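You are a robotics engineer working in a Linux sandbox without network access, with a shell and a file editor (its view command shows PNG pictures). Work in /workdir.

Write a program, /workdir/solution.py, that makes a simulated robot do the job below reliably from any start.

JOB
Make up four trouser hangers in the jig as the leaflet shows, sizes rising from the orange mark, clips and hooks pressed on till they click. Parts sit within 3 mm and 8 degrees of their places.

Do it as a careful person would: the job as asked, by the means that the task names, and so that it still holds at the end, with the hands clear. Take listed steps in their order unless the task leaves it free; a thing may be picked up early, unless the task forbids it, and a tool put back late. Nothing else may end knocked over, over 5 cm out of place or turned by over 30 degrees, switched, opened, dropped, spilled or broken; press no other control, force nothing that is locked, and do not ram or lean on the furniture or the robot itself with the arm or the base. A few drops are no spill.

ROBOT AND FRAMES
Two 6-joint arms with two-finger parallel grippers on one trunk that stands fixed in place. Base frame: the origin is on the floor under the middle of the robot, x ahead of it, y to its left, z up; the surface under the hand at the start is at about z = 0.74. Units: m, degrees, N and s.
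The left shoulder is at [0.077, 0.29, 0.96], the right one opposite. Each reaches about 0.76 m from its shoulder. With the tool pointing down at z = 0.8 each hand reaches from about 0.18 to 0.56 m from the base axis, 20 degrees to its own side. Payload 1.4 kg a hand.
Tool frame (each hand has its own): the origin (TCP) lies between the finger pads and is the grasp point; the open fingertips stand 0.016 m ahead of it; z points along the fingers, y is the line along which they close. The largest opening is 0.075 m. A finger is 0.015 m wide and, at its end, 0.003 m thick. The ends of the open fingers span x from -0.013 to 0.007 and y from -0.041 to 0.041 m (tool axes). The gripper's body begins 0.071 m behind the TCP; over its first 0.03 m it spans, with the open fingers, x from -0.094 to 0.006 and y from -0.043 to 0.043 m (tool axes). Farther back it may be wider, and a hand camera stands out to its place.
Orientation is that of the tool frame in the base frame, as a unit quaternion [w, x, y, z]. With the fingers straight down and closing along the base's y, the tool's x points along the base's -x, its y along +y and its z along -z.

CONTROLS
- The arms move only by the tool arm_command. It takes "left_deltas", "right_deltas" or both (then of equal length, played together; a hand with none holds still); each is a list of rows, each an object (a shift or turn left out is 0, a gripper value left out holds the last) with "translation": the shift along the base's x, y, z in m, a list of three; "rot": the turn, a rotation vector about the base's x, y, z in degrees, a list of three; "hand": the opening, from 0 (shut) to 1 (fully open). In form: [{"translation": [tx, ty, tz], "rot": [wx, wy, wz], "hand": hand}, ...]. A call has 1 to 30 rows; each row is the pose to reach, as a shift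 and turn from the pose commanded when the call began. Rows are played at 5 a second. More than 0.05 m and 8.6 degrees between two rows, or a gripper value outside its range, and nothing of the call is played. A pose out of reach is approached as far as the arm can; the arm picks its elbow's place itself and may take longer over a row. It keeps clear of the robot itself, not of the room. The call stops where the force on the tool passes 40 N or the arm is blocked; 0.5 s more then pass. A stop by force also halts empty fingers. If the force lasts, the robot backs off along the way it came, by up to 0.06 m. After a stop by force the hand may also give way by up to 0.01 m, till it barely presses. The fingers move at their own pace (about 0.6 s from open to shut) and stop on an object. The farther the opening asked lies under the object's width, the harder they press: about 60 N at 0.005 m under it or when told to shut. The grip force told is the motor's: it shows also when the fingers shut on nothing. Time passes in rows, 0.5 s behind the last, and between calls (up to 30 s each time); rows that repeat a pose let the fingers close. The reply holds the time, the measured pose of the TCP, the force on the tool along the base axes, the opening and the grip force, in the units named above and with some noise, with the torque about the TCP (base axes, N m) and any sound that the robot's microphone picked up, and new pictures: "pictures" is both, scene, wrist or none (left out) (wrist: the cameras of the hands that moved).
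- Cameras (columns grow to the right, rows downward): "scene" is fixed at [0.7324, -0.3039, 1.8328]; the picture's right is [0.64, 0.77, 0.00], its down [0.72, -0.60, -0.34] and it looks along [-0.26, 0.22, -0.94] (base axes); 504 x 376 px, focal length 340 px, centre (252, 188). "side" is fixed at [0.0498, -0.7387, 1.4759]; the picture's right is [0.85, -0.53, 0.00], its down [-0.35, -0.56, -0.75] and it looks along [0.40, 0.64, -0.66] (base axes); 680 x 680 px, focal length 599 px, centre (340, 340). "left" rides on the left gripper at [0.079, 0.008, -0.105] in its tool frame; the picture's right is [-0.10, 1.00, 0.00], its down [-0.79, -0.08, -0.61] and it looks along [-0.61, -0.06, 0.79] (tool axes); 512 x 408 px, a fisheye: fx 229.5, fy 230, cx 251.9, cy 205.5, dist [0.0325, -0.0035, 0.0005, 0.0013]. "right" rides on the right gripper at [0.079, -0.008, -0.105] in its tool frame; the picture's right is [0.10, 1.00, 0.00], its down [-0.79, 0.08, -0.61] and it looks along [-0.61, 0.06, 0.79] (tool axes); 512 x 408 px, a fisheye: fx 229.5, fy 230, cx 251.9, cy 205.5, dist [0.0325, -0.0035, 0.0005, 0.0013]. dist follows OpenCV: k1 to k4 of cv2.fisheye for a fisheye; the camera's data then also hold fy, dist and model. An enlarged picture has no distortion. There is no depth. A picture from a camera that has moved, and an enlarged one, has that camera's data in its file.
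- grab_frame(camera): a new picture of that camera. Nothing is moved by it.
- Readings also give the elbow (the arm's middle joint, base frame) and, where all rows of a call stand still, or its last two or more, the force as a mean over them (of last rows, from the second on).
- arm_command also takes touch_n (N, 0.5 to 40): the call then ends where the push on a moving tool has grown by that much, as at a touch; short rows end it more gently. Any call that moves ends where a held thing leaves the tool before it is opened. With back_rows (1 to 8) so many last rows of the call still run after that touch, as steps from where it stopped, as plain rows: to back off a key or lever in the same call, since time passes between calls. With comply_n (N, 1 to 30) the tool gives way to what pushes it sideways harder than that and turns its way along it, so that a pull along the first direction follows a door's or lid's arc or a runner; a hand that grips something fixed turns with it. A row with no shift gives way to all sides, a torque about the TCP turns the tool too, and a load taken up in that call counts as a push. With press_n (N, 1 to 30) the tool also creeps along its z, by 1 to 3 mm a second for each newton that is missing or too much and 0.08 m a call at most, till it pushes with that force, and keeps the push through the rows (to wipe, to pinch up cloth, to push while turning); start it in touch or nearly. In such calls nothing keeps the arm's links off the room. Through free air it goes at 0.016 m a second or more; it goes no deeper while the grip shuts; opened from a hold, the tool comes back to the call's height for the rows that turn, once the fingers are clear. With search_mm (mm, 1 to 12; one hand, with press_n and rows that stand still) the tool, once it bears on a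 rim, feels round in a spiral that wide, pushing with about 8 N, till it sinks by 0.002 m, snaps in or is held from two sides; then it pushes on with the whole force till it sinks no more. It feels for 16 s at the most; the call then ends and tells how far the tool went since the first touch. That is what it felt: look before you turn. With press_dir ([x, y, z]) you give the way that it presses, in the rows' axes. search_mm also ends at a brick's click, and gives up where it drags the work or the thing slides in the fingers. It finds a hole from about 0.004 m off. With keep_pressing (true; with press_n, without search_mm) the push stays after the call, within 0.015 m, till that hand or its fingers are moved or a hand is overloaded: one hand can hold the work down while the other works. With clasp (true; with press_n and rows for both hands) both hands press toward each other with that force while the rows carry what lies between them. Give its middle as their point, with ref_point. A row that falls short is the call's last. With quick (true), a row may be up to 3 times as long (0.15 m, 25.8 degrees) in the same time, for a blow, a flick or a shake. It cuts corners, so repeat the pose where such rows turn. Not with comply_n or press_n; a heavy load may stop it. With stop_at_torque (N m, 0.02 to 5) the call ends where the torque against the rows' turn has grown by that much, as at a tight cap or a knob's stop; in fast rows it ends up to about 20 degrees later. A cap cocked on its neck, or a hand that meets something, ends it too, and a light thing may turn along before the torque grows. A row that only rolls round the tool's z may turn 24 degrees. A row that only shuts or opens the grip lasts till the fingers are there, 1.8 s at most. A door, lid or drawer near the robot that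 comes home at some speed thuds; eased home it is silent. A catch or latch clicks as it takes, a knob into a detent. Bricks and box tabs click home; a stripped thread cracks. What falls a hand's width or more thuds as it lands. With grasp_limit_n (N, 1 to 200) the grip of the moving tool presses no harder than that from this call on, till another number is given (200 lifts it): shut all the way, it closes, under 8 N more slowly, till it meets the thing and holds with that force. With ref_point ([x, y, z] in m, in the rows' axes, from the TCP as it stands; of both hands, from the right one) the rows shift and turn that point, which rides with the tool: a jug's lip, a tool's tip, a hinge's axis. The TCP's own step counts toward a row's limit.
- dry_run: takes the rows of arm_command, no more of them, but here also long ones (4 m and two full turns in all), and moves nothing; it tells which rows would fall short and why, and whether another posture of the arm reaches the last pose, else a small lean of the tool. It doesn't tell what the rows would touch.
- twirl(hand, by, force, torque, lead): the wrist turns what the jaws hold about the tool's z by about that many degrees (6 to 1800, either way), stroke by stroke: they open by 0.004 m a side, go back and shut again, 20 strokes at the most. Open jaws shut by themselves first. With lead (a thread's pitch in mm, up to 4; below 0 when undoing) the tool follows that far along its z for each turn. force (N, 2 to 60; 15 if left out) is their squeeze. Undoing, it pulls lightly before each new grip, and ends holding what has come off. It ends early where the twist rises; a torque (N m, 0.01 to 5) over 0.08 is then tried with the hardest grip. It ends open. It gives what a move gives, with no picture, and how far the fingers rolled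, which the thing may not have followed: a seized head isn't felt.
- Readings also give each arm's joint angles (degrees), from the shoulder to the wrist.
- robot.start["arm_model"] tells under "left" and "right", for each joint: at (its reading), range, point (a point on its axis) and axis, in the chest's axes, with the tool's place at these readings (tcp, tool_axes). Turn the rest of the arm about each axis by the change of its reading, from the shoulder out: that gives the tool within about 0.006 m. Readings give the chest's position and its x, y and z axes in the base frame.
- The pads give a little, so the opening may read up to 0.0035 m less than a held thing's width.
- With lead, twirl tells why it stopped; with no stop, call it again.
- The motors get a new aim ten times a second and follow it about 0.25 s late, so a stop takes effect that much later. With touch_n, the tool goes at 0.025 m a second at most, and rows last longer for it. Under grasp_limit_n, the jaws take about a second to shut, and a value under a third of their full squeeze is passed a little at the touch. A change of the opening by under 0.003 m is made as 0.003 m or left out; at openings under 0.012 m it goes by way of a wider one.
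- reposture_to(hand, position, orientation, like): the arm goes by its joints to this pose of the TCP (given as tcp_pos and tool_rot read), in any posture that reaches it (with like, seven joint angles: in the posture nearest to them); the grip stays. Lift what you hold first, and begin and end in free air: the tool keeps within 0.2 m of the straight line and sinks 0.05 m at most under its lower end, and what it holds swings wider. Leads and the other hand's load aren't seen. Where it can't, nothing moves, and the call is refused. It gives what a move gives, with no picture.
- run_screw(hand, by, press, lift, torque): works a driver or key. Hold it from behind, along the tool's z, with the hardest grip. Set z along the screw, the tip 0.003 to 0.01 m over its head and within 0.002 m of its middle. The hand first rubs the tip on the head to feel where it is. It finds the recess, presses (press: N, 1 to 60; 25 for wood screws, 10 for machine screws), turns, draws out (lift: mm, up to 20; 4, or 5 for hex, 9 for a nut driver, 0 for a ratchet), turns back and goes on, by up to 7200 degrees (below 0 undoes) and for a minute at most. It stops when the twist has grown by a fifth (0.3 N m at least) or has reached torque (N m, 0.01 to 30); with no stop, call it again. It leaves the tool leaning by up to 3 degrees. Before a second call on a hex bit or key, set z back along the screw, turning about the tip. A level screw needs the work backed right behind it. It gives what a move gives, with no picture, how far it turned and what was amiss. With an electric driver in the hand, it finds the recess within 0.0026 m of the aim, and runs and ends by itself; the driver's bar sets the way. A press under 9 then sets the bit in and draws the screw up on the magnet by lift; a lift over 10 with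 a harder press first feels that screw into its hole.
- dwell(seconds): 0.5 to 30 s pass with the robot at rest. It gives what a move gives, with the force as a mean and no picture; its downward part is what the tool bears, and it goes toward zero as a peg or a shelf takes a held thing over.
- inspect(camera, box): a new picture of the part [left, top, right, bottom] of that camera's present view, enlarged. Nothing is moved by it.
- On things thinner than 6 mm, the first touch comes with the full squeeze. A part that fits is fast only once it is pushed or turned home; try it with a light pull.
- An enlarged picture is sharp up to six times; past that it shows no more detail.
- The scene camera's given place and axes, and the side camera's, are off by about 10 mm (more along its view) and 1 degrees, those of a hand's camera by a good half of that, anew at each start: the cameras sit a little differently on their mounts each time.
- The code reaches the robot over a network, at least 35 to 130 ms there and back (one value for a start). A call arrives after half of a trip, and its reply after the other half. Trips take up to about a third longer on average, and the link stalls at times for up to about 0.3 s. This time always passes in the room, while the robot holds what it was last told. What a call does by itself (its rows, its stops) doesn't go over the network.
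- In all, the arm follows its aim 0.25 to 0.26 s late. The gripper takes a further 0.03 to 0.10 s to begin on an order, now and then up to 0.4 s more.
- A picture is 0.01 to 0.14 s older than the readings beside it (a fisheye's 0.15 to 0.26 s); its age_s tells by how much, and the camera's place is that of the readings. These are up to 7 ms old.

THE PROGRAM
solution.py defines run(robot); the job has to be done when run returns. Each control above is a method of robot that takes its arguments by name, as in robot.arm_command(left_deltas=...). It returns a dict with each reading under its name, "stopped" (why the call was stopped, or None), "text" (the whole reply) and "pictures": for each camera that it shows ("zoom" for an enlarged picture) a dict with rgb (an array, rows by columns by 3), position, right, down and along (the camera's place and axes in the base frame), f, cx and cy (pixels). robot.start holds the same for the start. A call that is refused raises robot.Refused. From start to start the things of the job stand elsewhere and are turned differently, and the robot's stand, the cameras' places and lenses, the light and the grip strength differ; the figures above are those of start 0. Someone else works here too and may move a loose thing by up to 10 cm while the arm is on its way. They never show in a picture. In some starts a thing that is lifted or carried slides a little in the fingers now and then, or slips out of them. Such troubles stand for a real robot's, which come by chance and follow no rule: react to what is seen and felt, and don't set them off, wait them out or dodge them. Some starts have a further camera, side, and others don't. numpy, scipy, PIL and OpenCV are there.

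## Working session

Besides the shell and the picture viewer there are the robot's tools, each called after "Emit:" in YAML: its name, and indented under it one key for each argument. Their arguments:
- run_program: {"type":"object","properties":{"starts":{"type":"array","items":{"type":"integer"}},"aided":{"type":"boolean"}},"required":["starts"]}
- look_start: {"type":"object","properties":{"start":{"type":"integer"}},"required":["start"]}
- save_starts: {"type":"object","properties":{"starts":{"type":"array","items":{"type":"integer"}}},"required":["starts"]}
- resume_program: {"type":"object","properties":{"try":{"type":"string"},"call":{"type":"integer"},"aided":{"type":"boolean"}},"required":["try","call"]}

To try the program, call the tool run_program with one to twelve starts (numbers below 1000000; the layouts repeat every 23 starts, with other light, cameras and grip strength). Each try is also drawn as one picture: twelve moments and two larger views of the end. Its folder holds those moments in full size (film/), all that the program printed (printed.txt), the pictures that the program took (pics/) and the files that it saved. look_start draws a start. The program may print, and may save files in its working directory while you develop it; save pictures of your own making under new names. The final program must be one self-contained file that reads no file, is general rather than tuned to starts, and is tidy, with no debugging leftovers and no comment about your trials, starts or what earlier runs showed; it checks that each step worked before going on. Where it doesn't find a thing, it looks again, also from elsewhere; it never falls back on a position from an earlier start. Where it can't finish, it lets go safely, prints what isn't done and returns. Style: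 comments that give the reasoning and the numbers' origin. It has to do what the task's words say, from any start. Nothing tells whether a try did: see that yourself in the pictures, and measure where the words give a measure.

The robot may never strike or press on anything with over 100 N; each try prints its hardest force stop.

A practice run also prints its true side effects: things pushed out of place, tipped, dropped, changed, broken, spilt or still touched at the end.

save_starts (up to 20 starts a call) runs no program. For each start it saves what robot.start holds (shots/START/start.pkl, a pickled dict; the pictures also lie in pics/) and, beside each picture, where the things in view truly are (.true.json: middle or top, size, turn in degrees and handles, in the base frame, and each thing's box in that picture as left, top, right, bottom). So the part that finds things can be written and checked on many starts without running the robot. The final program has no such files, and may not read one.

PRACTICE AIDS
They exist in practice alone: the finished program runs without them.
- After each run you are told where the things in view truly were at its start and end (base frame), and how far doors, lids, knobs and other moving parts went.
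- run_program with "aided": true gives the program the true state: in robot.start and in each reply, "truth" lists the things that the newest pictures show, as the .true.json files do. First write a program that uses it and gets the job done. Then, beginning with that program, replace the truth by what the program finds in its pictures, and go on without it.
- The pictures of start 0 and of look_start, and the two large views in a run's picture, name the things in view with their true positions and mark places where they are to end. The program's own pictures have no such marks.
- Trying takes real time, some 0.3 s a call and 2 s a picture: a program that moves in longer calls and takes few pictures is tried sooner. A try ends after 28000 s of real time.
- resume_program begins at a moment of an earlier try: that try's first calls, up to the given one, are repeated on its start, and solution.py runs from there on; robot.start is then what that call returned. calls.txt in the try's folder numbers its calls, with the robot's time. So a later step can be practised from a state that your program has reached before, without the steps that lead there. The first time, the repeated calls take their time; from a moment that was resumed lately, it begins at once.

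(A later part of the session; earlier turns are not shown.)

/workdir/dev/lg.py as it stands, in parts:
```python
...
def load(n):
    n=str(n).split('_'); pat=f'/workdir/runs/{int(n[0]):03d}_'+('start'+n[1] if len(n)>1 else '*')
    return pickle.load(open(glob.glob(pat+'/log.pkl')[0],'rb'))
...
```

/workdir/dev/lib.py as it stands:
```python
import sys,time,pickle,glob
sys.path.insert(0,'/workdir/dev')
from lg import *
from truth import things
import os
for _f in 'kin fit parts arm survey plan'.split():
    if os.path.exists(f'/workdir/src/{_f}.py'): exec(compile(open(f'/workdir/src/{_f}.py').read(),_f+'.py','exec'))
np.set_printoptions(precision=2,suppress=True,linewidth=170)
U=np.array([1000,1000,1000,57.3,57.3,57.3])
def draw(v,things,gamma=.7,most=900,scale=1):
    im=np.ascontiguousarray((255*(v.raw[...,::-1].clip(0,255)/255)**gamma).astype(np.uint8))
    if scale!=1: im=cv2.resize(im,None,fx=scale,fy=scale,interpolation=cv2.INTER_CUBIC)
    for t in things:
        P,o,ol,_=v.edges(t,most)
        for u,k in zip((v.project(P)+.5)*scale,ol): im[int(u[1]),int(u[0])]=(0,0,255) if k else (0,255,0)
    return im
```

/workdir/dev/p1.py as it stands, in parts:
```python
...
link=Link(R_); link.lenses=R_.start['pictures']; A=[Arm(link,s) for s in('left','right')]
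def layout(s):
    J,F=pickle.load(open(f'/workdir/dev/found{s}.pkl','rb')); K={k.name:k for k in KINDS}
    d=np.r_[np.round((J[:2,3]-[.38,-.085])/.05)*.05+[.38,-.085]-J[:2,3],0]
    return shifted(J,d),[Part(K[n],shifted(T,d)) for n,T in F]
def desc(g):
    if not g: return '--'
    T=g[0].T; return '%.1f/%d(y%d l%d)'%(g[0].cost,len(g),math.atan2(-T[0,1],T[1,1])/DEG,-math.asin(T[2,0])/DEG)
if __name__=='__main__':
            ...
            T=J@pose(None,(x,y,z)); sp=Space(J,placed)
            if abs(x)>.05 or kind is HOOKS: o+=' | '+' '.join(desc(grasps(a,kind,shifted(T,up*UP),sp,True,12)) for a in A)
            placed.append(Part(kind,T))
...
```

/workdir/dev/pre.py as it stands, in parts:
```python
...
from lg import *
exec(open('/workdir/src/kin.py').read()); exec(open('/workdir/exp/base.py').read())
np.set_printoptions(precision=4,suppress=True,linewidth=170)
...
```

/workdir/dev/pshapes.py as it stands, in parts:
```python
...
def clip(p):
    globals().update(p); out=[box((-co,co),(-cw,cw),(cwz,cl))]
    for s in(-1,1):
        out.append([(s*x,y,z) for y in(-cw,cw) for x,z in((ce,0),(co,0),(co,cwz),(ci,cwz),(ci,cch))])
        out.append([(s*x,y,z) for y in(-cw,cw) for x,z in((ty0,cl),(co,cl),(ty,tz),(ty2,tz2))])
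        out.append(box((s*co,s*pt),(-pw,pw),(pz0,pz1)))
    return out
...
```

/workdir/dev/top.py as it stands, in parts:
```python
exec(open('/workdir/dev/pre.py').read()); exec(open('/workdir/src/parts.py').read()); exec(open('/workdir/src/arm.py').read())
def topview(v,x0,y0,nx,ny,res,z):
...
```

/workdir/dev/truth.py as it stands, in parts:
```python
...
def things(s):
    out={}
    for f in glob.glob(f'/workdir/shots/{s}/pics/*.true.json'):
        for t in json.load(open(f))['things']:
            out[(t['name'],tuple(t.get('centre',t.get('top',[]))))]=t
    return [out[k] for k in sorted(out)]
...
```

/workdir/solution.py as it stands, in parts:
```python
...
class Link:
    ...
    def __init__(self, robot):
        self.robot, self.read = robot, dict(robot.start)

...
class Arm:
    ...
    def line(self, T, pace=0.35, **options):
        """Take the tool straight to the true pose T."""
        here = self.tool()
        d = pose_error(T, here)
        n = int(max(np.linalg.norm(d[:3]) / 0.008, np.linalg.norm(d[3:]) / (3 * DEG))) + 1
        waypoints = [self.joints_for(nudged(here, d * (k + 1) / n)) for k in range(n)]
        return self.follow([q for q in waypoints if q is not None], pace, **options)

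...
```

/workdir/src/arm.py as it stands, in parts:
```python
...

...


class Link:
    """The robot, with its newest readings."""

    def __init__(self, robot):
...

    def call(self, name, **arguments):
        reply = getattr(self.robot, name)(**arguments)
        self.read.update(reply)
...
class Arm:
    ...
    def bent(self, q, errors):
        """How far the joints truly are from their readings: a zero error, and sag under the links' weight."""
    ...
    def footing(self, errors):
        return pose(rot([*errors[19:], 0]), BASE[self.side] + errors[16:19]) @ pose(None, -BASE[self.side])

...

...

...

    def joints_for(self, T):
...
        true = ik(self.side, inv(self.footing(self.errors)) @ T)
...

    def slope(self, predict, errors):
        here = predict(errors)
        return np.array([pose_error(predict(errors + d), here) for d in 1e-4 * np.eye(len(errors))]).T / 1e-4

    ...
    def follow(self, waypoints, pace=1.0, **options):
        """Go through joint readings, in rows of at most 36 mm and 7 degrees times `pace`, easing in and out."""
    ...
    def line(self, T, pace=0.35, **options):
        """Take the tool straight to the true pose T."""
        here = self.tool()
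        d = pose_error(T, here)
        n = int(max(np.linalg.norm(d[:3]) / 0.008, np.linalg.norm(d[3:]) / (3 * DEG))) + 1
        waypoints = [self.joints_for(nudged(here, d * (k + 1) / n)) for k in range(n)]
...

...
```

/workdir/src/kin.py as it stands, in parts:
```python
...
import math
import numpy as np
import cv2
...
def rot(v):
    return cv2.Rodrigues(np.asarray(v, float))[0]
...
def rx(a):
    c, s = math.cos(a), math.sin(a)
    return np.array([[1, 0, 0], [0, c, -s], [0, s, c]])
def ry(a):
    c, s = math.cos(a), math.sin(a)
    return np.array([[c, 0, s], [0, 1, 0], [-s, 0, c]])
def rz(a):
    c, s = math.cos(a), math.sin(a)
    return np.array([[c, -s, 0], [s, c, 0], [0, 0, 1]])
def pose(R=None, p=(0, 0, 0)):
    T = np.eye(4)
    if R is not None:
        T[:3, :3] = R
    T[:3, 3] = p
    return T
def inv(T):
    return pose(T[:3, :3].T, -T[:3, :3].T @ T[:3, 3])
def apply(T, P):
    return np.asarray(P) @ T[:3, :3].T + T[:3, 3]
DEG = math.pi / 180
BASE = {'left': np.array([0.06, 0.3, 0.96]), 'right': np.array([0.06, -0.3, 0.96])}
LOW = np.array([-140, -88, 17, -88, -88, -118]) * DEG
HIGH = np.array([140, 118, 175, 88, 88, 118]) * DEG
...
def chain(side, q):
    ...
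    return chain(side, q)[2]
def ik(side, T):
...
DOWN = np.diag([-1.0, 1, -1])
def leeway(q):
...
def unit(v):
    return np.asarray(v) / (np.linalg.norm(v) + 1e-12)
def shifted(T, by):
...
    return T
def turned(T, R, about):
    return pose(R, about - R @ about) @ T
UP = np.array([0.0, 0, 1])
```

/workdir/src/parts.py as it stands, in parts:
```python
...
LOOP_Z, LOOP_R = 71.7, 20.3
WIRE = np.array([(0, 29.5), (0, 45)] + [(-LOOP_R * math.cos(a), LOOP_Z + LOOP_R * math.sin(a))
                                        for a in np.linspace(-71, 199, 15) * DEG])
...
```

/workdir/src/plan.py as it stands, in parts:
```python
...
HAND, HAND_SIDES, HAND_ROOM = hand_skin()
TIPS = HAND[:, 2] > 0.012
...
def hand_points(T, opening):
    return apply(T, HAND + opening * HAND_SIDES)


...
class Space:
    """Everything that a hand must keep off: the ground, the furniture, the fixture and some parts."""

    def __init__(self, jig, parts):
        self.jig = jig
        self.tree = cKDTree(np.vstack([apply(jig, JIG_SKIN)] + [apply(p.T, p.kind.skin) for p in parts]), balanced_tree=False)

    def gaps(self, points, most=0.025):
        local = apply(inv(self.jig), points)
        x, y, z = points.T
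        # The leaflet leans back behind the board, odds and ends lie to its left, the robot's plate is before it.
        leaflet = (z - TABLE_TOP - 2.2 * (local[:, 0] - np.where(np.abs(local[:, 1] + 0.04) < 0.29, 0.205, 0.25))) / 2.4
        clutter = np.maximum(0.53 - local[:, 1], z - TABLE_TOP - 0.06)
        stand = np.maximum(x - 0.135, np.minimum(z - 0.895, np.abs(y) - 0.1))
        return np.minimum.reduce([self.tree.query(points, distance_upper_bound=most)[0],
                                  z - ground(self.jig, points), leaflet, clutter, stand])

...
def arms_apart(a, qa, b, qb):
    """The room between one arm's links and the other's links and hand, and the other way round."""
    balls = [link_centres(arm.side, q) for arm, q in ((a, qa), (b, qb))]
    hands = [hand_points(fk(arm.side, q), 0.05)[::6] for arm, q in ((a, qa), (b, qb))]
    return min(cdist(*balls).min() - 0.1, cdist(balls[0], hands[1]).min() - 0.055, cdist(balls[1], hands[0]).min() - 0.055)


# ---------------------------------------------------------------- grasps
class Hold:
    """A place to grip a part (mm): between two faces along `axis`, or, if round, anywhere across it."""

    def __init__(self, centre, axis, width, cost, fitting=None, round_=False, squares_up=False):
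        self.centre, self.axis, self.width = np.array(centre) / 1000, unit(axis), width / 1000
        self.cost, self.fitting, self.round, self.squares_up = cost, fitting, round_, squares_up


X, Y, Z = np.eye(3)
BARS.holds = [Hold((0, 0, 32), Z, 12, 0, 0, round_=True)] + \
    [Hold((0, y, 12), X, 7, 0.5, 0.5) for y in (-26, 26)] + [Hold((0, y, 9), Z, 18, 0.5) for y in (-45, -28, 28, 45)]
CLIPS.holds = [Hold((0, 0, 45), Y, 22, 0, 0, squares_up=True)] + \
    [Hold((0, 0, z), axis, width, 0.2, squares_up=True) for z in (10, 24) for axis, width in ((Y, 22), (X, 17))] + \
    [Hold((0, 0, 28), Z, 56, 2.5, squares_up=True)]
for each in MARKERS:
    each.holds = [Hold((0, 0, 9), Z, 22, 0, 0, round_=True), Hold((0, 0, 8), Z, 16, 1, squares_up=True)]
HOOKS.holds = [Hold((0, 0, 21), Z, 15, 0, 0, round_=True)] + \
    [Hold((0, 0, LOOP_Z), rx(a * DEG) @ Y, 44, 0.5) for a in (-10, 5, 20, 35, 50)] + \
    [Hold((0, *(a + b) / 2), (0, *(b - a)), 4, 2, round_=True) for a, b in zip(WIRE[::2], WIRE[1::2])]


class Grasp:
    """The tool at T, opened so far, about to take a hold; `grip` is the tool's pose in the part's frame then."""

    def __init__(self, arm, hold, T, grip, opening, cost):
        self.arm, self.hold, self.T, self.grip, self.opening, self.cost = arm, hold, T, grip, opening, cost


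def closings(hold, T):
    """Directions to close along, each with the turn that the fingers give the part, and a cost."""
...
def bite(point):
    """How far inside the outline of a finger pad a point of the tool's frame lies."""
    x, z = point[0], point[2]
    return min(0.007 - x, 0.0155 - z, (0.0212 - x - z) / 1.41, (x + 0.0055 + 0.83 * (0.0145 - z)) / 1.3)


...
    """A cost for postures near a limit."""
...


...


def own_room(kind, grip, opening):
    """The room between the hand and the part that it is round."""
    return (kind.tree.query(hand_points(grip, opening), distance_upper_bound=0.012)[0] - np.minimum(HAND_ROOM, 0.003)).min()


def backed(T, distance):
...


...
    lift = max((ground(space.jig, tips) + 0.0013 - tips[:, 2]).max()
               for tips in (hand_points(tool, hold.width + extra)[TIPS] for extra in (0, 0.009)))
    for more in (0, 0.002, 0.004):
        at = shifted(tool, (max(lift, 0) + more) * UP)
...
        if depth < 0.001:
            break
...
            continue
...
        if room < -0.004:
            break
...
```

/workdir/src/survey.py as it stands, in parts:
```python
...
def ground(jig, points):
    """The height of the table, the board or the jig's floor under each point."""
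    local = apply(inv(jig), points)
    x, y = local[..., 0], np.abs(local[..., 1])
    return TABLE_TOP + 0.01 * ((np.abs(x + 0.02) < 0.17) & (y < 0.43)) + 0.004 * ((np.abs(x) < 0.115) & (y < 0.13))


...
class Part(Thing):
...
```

View /workdir/view/a.png

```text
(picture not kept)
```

View /workdir/view/b.png

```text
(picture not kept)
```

```bash
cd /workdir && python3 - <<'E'
import re
s=open('src/kin.py').read()
a=s.index('def ik(side, T):'); b=s.index('def unit(v):')
s=s[:a]+'''def ik(side, T):
    """The joint angles for one tool pose or an array of them; NaN where out of reach."""
    R = T[..., :3, :3]
    w = T[..., :3, 3] - R @ [0.044, 0, 0.1663] - BASE[side]
    head = np.arctan2(w[..., 1], w[..., 0])
    c, s = np.cos(head)[..., None], np.sin(head)[..., None]
    ahead, aside = c * R[..., 0, :] + s * R[..., 1, :], c * R[..., 1, :] - s * R[..., 0, :]
    pitch = np.arctan2(ahead[..., 2], R[..., 2, 2]) % (2 * math.pi)
    r = np.hypot(w[..., 0], w[..., 1]) - 0.02 - 0.074 * np.sin(pitch)
    z = w[..., 2] - 0.074 * np.cos(pitch)
    upper, fore = 0.264, math.hypot(0.06, 0.245)
    bend = (r * r + z * z - upper ** 2 - fore ** 2) / (2 * upper * fore)
    bend = np.arccos(np.where(np.abs(bend) <= 1, bend, np.nan))
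    shoulder = np.arctan2(r, z) - np.arctan2(fore * np.sin(bend), upper + fore * np.cos(bend))
    elbow = bend + math.atan2(0.06, 0.245)
    return np.stack([head, shoulder, elbow, pitch - shoulder - elbow, np.arcsin(np.clip(-aside[..., 2], -1, 1)),
                     np.arctan2(aside[..., 0], aside[..., 1])], -1)
DOWN = np.diag([-1.0, 1, -1])
def leeway(q):
    """How far postures are from the nearest joint limit, in degrees. A nearly straight elbow counts a quarter."""
    return np.nan_to_num(np.minimum((q - LOW) * [1, 1, 0.25, 1, 1, 1], HIGH - q).min(-1) / DEG, nan=-90)
'''+s[b:]
s=s.replace('''def shifted(T, by):
    return pose(T[:3, :3], T[:3, 3] + by)''','''def shifted(T, by):
    T = T.copy()
    T[..., :3, 3] += by
    return T''')
s=s.replace('import math\n','import itertools\nimport math\n',1)
open('src/kin.py','w').write(s)
s=open('src/arm.py').read()
a=s.index('    def posture(self'); b=s.index('    def slope(')
s=s[:a]+'''    def posture(self, T):
        """Roughly the readings at which the tool is at T, for one pose or many."""
        return ik(self.side, shifted(T, -self.errors[16:19])) - self.errors[6:12]

    def ease(self, *poses):
        return np.minimum.reduce([leeway(self.posture(T)) for T in poses])

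    def joints_for(self, T):
        """The readings at which the tool truly is at T."""
        true = ik(self.side, inv(self.footing(self.errors)) @ T)
        if leeway(true - self.errors[6:12]) < -3:
            raise Trouble('a pose is out of reach')
        return np.clip(true - self.bent(true - self.errors[6:12], self.errors), LOW, HIGH)

'''+s[b:]
s=s.replace('''        return self.follow([q for q in waypoints if q is not None], pace, **options)''','''        return self.follow(waypoints, pace, **options)''')
s=s.replace('''class Link:''','''class Trouble(Exception):
    """A step did not work out."""


class Link:''')
s=s.replace("self.robot, self.read = robot, dict(robot.start)","self.robot, self.read, self.lenses = robot, dict(robot.start), robot.start['pictures']")
open('src/arm.py','w').write(s)

s=open('src/plan.py').read()
a=s.index('def strain(q):')
s=s[:a]+'''def strain(ease):
    """A cost for postures near a limit."""
    return 1.5 * np.maximum(0, 1 - ease / 14) ** 2


def awkwardness(arm, tools, least=3):
    """The cost of working with the tool at these poses: least with level fingers and a slight lean."""
    ease = arm.ease(tools, shifted(tools, 0.04 * UP))
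    lean = np.arctan2(-tools[..., 2, 0], -tools[..., 2, 2]) / DEG
    cost = 5 * tools[..., 2, 1] ** 2 + ((lean - 15) / 50) ** 2 + strain(ease)
    return np.where((ease > least) & (np.abs(tools[..., 2, 1]) < 0.55) & (np.abs(lean - 20) < 56), cost, np.inf)


def own_room(kind, grip, opening):
    """The room between the hand and the part that it is round."""
    return (kind.tree.query(hand_points(grip, opening), distance_upper_bound=0.012)[0] - np.minimum(HAND_ROOM, 0.003)).min()


def backed(T, distance):
    return shifted(T, -distance * T[..., :3, 2])


def checked(arm, kind, T, space, hold, tool, squared, cost):
    """The grasp near `tool` for which there is room, lifted clear of the ground if need be; else None."""
    lift = max((ground(space.jig, tips) + 0.0013 - tips[:, 2]).max()
               for tips in (hand_points(tool, hold.width + extra)[TIPS] for extra in (0, 0.009)))
    for more in (0, 0.002, 0.004):
        at = shifted(tool, (max(lift, 0) + more) * UP)
        depth = bite(apply(inv(at) @ T, hold.centre))
        if depth < 0.001:
            break
        if own_room(kind, inv(squared) @ at, hold.width + 0.005) < 0:
            continue
        room = space.room(at, hold.width + 0.009)
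        if room < -0.004:
            break
        if room > 0 and space.room(at, hold.width) > 0:
            for extra, dearer in ((0.018, 0), (0.013, 0.3), (0.009, 0.8)):
                opening = hold.width + extra
                if own_room(kind, inv(T) @ at, opening) > 0 and (extra < 0.01 or space.room(at, opening + 0.003) > 0):
                    return Grasp(arm, hold, at, inv(squared) @ at, opening, cost + dearer + 0.5 * max(0, 4.5 - depth * 1000))
    return None


LEANS = np.array([pose(ry(-a * DEG)) @ pose(None, (-0.0005, 0, -0.0085)) for a in range(-30, 72, 5)])


def grasps(arm, kind, T, space, fitting=False, onward=None, each=2):
    """Ways for an arm to hold a part that is at T, roughly the best first, `each` to a closing direction.

    `onward` tells what each grip (the tool's pose in the part's frame) would cost afterwards.
    """
    options = []
    for hold in kind.holds:
        base, centre = hold.fitting if fitting else hold.cost, apply(T, hold.centre)
        for y, turn, cost in closings(hold, T) if base is not None else ():
            if abs(y[2]) < 0.55:
                down = unit(y[2] * y - UP)
                tools, squared, taken = pose(np.c_[np.cross(y, down), y, down], centre) @ LEANS, turned(T, turn, centre), []
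                costs = base + cost + awkwardness(arm, tools) + (onward(inv(squared) @ tools) if onward else 0)
                options += [(costs[k], k, hold, tools[k], squared, taken) for k in np.nonzero(np.isfinite(costs))[0]]
    for cost, k, hold, tool, squared, taken in sorted(options, key=lambda o: o[0]):
        if onward or (len(taken) < each and all(abs(k - other) > 2 for other in taken)):
            grasp = checked(arm, kind, T, space, hold, tool, squared, cost)
            if grasp:
                taken.append(k)
                yield grasp


def best(found, count):
    return sorted(itertools.islice(found, count), key=lambda f: f.cost)


for each in KINDS:
    each.tree = cKDTree(each.skin)
    each.twins = np.array([pose(rz(a * DEG)) for a in range(0, 360, 360 if each is HOOKS else 10 if each in MARKERS else 180)])


def setting(kind, held, places, space, slack=0.0):
    """The best way to bring a held part to one of these poses without changing the grip; else None."""
    tools = places @ held.grip
    costs = awkwardness(held.arm, tools, 0 if slack else 3)
    for k in np.argsort(costs)[:25]:
        if np.isfinite(costs[k]) and space.room(tools[k], held.hold.width + 0.009) > -slack:
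            return Grasp(held.arm, held.hold, tools[k], held.grip, held.hold.width + 0.009, costs[k])
    return None


def passes(kind, held, wanted, slack=0.0):
    """Of the wanted grasps, those that a second hand can take while the first one holds the part."""
    width = held.hold.width
    tree = cKDTree(np.vstack([hand_points(backed(held.grip, back), width + extra)
                              for back, extra in ((0, 0), (0, 0.01), (0.02, 0.01))]), balanced_tree=False)
    need = 0.003 + 2.5 * HAND_ROOM - slack
    for grasp in wanted:
        opening = grasp.hold.width + 0.014
        for grip in kind.twins @ grasp.grip:
            if all((tree.query(hand_points(backed(grip, back), gap)[::step], distance_upper_bound=0.03)[0] > need[::step]).all()
                   and (not back or own_room(kind, backed(grip, back), gap) > 0)
                   for back, gap, step in ((0, opening, 12), (0, grasp.hold.width, 1), (0, opening, 1),
                                           (0.012, opening, 2), (0.025, opening, 2))):
                yield Grasp(grasp.arm, grasp.hold, None, grip, opening, grasp.cost)


TURNS = np.array([pose(R) for R in Rotation.random(1500, random_state=0).as_matrix()])


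def station(kind, giver, taker, space):
    """Where to hand a part over, and at what cost: low, and beside the jig, in case it should fall."""
    spots = np.array([(x, y, z) for x in (-0.11, 0) for y in (-0.22, 0, 0.22) for z in (0.1, 0.16, 0.24)])
    places = np.concatenate([shifted(TURNS @ pose(None, -kind.centre), spot) for spot in apply(space.jig, spots)])
    costs = np.repeat(5 * spots[:, 2] + 1.0 * (spots[:, 1] == 0), len(TURNS))
    for grasp in (giver, taker):
        ease = grasp.arm.ease(places @ grasp.grip, places @ backed(grasp.grip, 0.045))
        places, costs = places[ease > 5], (costs + strain(ease / 1.5))[ease > 5]
    for k in np.argsort(costs)[:60]:
        tools = [places[k] @ grasp.grip for grasp in (giver, taker)]
        points = np.vstack([apply(places[k], kind.coarse)] + [hand_points(backed(T, back), 0.05)[::8] for T in tools for back in (0, 0.045)])
        if space.gaps(points).min() > 0.022 and arms_apart(giver.arm, giver.arm.posture(tools[0]), taker.arm, taker.arm.posture(tools[1])) > 0.01:
            return places[k], costs[k]
    return None, np.inf
'''
open('src/plan.py','w').write(s)
E
cat > dev/p2.py <<'E'
__name__='x'; exec(open('/workdir/dev/p1.py').read())
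print(len(HAND))
for s in eval(sys.argv[1]):
    J,P=layout(s); o=''; t0=time.time()
    for p in P:
        sp=Space(J,[x for x in P if x is not p])
        G=[best(grasps(a,p.kind,p.T,sp),6) for a in A]; c=min([g[0].cost for g in G if g]+[99])
        if c>2.5: o+=' %s(%d,%d):%.1f'%(p.kind.name[:4],*(apply(inv(J),p.centre())[:2]*1000),c)
    print(s,J[:2,3],o,round(time.time()-t0))
E
(python3 dev/p2.py "range(0,23,2)" > /tmp/a.txt & python3 dev/p2.py "range(1,23,2)" > /tmp/b.txt; wait); cat /tmp/a.txt /tmp/b.txt
```

```text
1414
0 [ 0.53 -0.04]  hook(158,-78):99.0 2
2 [0.53 0.01]  bar(182,229):99.0 clip(153,-98):99.0 2
4 [ 0.48 -0.04]  yell(-48,-291):99.0 4
6 [ 0.43 -0.04]  hook(159,167):3.8 4
8 [0.48 0.07]  4
10 [0.48 0.01]  2
12 [0.48 0.07]  2
14 [0.48 0.01]  2
16 [0.43 0.01]  4
18 [0.48 0.01]  2
20 [ 0.53 -0.04]  gree(173,2):99.0 hook(146,387):99.0 3
22 [ 0.48 -0.04]  3
1414
1 [0.53 0.12]  bar(5,-127):99.0 clip(-206,-175):2.9 hook(148,393):99.0 3
3 [0.43 0.07]  clip(-72,-159):2.7 5
5 [ 0.38 -0.14]  5
7 [ 0.38 -0.09]  3
9 [0.38 0.01]  3
11 [0.48 0.01]  2
13 [0.53 0.07]  clip(59,-163):2.6 hook(153,427):4.1 4
15 [ 0.48 -0.09]  3
17 [0.48 0.01]  clip(144,-107):2.6 hook(157,210):2.8 3
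19 [0.43 0.01]  bar(-6,127):99.0 5
21 [ 0.48 -0.04]  hook(149,107):3.6 6
```

```bash
cd /workdir && cat > /tmp/t.py <<'E'
__name__='x'; exec(open('/workdir/dev/p1.py').read())
for s in range(23):
    J,P=layout(s); T=things(s); D=[]
    for t in T:
        if 'hook' in t['name']: continue
        c=np.array(t['centre']); d=min((c[:2]-p.centre()[:2] for p in P),key=np.linalg.norm)
        if np.linalg.norm(d)<.05: D.append((c[1]-J[1,3],*d))
    D=np.array(D); k=np.polyfit(D[:,0],D[:,1],1)
    print(s,((J[:2,3]+[k[1],np.median(D[:,2])])*1000).round(),round(math.atan2(J[1,0],J[0,0])/DEG-k[0]/DEG,1),end=' | ')
for s in(0,1,2,20): print(); print(s,[(t['name'][-6:],t['centre'],t['yaw'],t['tilt']) for t in things(s) if t['centre'][0]>.66])
E
python3 /tmp/t.py
```

```text
0 [530. -36.] 0.0 | 1 [530. 115.] 0.0 | 2 [531.  15.] -0.1 | 3 [430.  66.] -0.0 | 4 [479. -35.] 0.2 | 5 [381. -86.] -0.4 | 6 [430. -36.] -0.0 | 7 [380. -85.] 0.0 | 8 [480.  65.] 0.0 | 9 [380.  15.] 0.2 | 10 [480.  17.] -0.0 | 11 [465.  15.] -1.6 | 12 [480.  65.] -0.1 | 13 [531.  17.] 0.7 | 14 [480.  15.] 0.0 | 15 [479. -85.] 0.1 | 16 [431.  15.] -0.2 | 17 [480.  14.] 0.0 | 18 [479.  16.] 0.1 | 19 [430.  15.] -0.0 | 20 [530. -35.] -0.0 | 21 [480. -35.] 0.0 | 22 [480. -35.] -0.0 | 
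0 [('marker', [0.679, -0.193, 0.757], -35.0, 0)]

1 [('er bar', [0.72, 0.34, 0.75], -92.0, 90), ('l hook', [0.671, 0.501, 0.751], -46.0, 90), ('r clip', [0.664, -0.304, 0.757], -39.0, 89), ('r clip', [0.664, -0.131, 0.757], 70.0, 89)]

2 [('er bar', [0.719, 0.244, 0.75], 86.0, 90), ('l hook', [0.68, 0.424, 0.751], -62.0, 84), ('r clip', [0.683, -0.083, 0.757], 81.0, 105)]

20 [('marker', [0.703, -0.033, 0.75], 91.0, 90), ('l hook', [0.673, 0.194, 0.754], -152.0, 94)]
```

```bash
cd /workdir && python3 - <<'E'
s=open('src/plan.py').read()
a=s.index('class Hold:'); b=s.index('class Grasp:')
s=s[:a]+'''class Hold:
    """A place to grip a part (mm): between two faces along `axis`, or, if round, anywhere across it.

    At need it may be taken as far off as `span`. With `fitting` it serves to put the part in its place.
    """

    def __init__(self, centre, span, axis, width, cost, fitting=False, round_=False, squares_up=False):
        self.centre, self.span = np.array(centre) / 1000, np.array(span) / 1000
        self.axis, self.width = unit(axis), width / 1000
        self.cost, self.fitting, self.round, self.squares_up = cost, fitting, round_, squares_up


X, Y, Z = np.eye(3)
BARS.holds = [Hold((0, 0, 32), (0, 0, 4), Z, 12, 0, fitting=True, round_=True)] + \\
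    [Hold((0, y, 12), (0, 6, 3), X, 7, 0.5, fitting=True) for y in (-26, 26)] + \\
    [Hold((0, y, 9), (0, 9, 0), Z, 18, 0.5) for y in (-45, -28, 28, 45)]
CLIPS.holds = [Hold((0, 0, 45), (6, 0, 5), Y, 22, 0, fitting=True, squares_up=True)] + \\
    [Hold((0, 0, z), span, axis, width, 0.2, squares_up=True)
     for z in (10, 24) for span, axis, width in (((6, 0, 7), Y, 22), ((0, 7, 7), X, 17))] + \\
    [Hold((0, 0, 28), (5, 6, 0), Z, 56, 2.5, squares_up=True)]
for each in MARKERS:
    each.holds = [Hold((0, 0, 9), (0, 0, 4), Z, 22, 0, fitting=True, round_=True),
                  Hold((0, 0, 8), (7, 7, 0), Z, 16, 1, squares_up=True)]
HOOKS.holds = [Hold((0, 0, 20), (0, 0, 5), Z, 15, 0, fitting=True, round_=True)] + \\
    [Hold((0, 0, LOOP_Z), (0, 0, 0), rx(a * DEG) @ Y, 44, 0.5) for a in (-10, 5, 20, 35, 50)] + \\
    [Hold((0, *(a + b) / 2), (0, 0, 0), (0, *(b - a)), 4, 2, round_=True) for a, b in zip(WIRE[::2], WIRE[1::2])]


'''+s[b:]
a=s.index('LEANS = '); b=s.index('def best(')
s=s[:a]+'''LEANS = np.array([pose(ry(-a * DEG)) for a in range(-30, 72, 5)])


def grasps(arm, kind, T, space, fitting=False, onward=None, each=2, dice=None):
    """Ways for an arm to hold a part that is at T, roughly the best first, `each` to a closing direction.

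    `onward` tells what grips (the tool's poses in the part's frame) would cost afterwards.
    With `dice` the holds are varied at random, to find a way at the end of the reach or in a tight corner.
    """
    def vary(by):
        return np.asarray(by) * (dice.uniform(-1, 1, 3) if dice else 0.0)

    options = []
    for hold in kind.holds:
        for y, turn, cost in closings(hold, T) if hold.fitting or not fitting else ():
            askew = rot(vary([8 * DEG] * 3))
            y, centre = askew @ y, apply(T, hold.centre + vary(hold.span))
            if abs(y[2]) < 0.55:
                down = unit(y[2] * y - UP)
                tools = (pose(np.c_[np.cross(y, down), y, down] @ rot(vary([0, 2.5 * DEG, 0])), centre) @ LEANS
                         @ pose(None, -np.abs(vary([0.003, 0, 0.004])) - [0.0005, 0, 0.0085]))
                squared, taken = T if hold.round else turned(T, askew @ turn, centre), []
                costs = hold.cost + cost + awkwardness(arm, tools, 1 if dice else 3) + (3 if dice else 0)
                if onward and np.isfinite(costs).any():
                    costs += onward(inv(squared) @ tools)
                options += [(costs[k], k, taken, (hold, centre, tools[k], squared)) for k in np.nonzero(np.isfinite(costs))[0]]
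    for cost, k, taken, option in sorted(options, key=lambda o: o[0]):
        if onward or (len(taken) < each and all(abs(k - other) > 2 for other in taken)):
            grasp = checked(arm, kind, T, space, *option, cost)
            if grasp:
                taken.append(k)
                yield grasp


def last_resorts(arms, kind, T, space):
    dice = np.random.default_rng(0)
    for _ in range(150):
        for arm in arms:
            yield from grasps(arm, kind, T, space, dice=dice)


'''+s[b:]
s=s.replace("def checked(arm, kind, T, space, hold, tool, squared, cost):","def checked(arm, kind, T, space, hold, centre, tool, squared, cost):").replace("bite(apply(inv(at) @ T, hold.centre))","bite(apply(inv(at), centre))")
s=s.replace('''    def __init__(self, jig, parts):
        self.jig = jig
''','''    def __init__(self, jig, parts, but=None):
        # What lies on the table is in front of the leaflet's foot.
        self.jig, self.foot = jig, max(0.2, apply(inv(jig), but.centre())[0] + 0.045 if but else 0)
        parts = [part for part in parts if part is not but]
''').replace("np.where(np.abs(local[:, 1] + 0.04) < 0.29, 0.205, 0.25)","np.where(np.abs(local[:, 1] + 0.04) < 0.29, self.foot, 0.26)")
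open('src/plan.py','w').write(s)
s=open('dev/p1.py').read()
a=s.index('def layout'); b=s.index('def desc')
s=s[:a]+'''def layout(s):
    J,F=pickle.load(open(f'/workdir/dev/found{s}.pkl','rb')); K={k.name:k for k in KINDS}
    xy=np.round((J[:2,3]-[.38,-.085])/.05)*.05+[.38,-.085]; xy[1]=max(xy[1],-.085); N=pose(None,(*xy,.749)); P=[Part(K[n],N@inv(J)@T) for n,T in F]
    for p in P:
        if p.kind is BARS and s in(1,19) and abs(p.T[1,3]-xy[1])<.14: p.T=pose(ON_FACE,(.701,.34,.749)) if s==1 else pose(rz(math.pi)@ON_FACE,(.218,.385,.749))
    return N,P
'''+s[b:]
s=s.replace("desc(grasps(a,kind,shifted(T,up*UP),sp,True,12))","desc(best(grasps(a,kind,shifted(T,up*UP),sp,True),12))")
open('dev/p1.py','w').write(s)
E
cat > dev/p2.py <<'E'
__name__='x'; exec(open('/workdir/dev/p1.py').read())
for s in eval(sys.argv[1]):
    J,P=layout(s); o=''; t0=time.time()
    for p in P:
        sp=Space(J,P,p)
        G=best(itertools.chain(*[best(grasps(a,p.kind,p.T,sp),6) for a in A]),20) or best(last_resorts(A,p.kind,p.T,sp),10)
        if not G or G[0].cost>2.5: o+=' %s(%d,%d):%s w%s'%(p.kind.name[:4],*(apply(inv(J),p.centre())[:2]*1000),desc(G),G and G[0].hold.width)
    if o: print(s,J[:2,3],o,round(time.time()-t0))
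E
(python3 dev/p2.py "range(0,23,2)" > /tmp/a.txt & python3 dev/p2.py "range(1,23,2)" > /tmp/b.txt; wait); cat /tmp/a.txt /tmp/b.txt
```

```text
0 [ 0.53 -0.04]  hook(158,-78):7.6/10(y37 l45) w0.004 10
2 [0.53 0.01]  bar(182,229):5.4/10(y-2 l44) w0.012 clip(153,-98):7.4/10(y-15 l46) w0.022 14
4 [ 0.48 -0.04]  yell(-48,-291):3.1/10(y108 l0) w0.022 8
6 [ 0.43 -0.04]  hook(159,167):3.8/1(y-65 l34) w0.004 4
20 [ 0.53 -0.04]  gree(173,2):5.1/10(y10 l48) w0.022 hook(146,387):4.8/10(y40 l47) w0.015 9
1 [0.53 0.12]  bar(181,225):2.9/1(y0 l43) w0.012 clip(-206,-175):2.9/12(y4 l29) w0.056 hook(148,393):5.3/10(y39 l47) w0.015 5
3 [0.43 0.07]  clip(-72,-159):2.7/9(y72 l34) w0.056 5
13 [0.53 0.07]  clip(59,-163):2.6/6(y-3 l34) w0.022 hook(87,282):3.6/3(y64 l34) w0.004 hook(153,427):4.1/4(y-10 l49) w0.004 3
17 [0.48 0.01]  clip(144,-107):2.6/4(y-59 l49) w0.022 hook(157,210):2.8/6(y-10 l29) w0.004 3
21 [ 0.48 -0.04]  hook(149,107):3.5/6(y83 l47) w0.015 6
```

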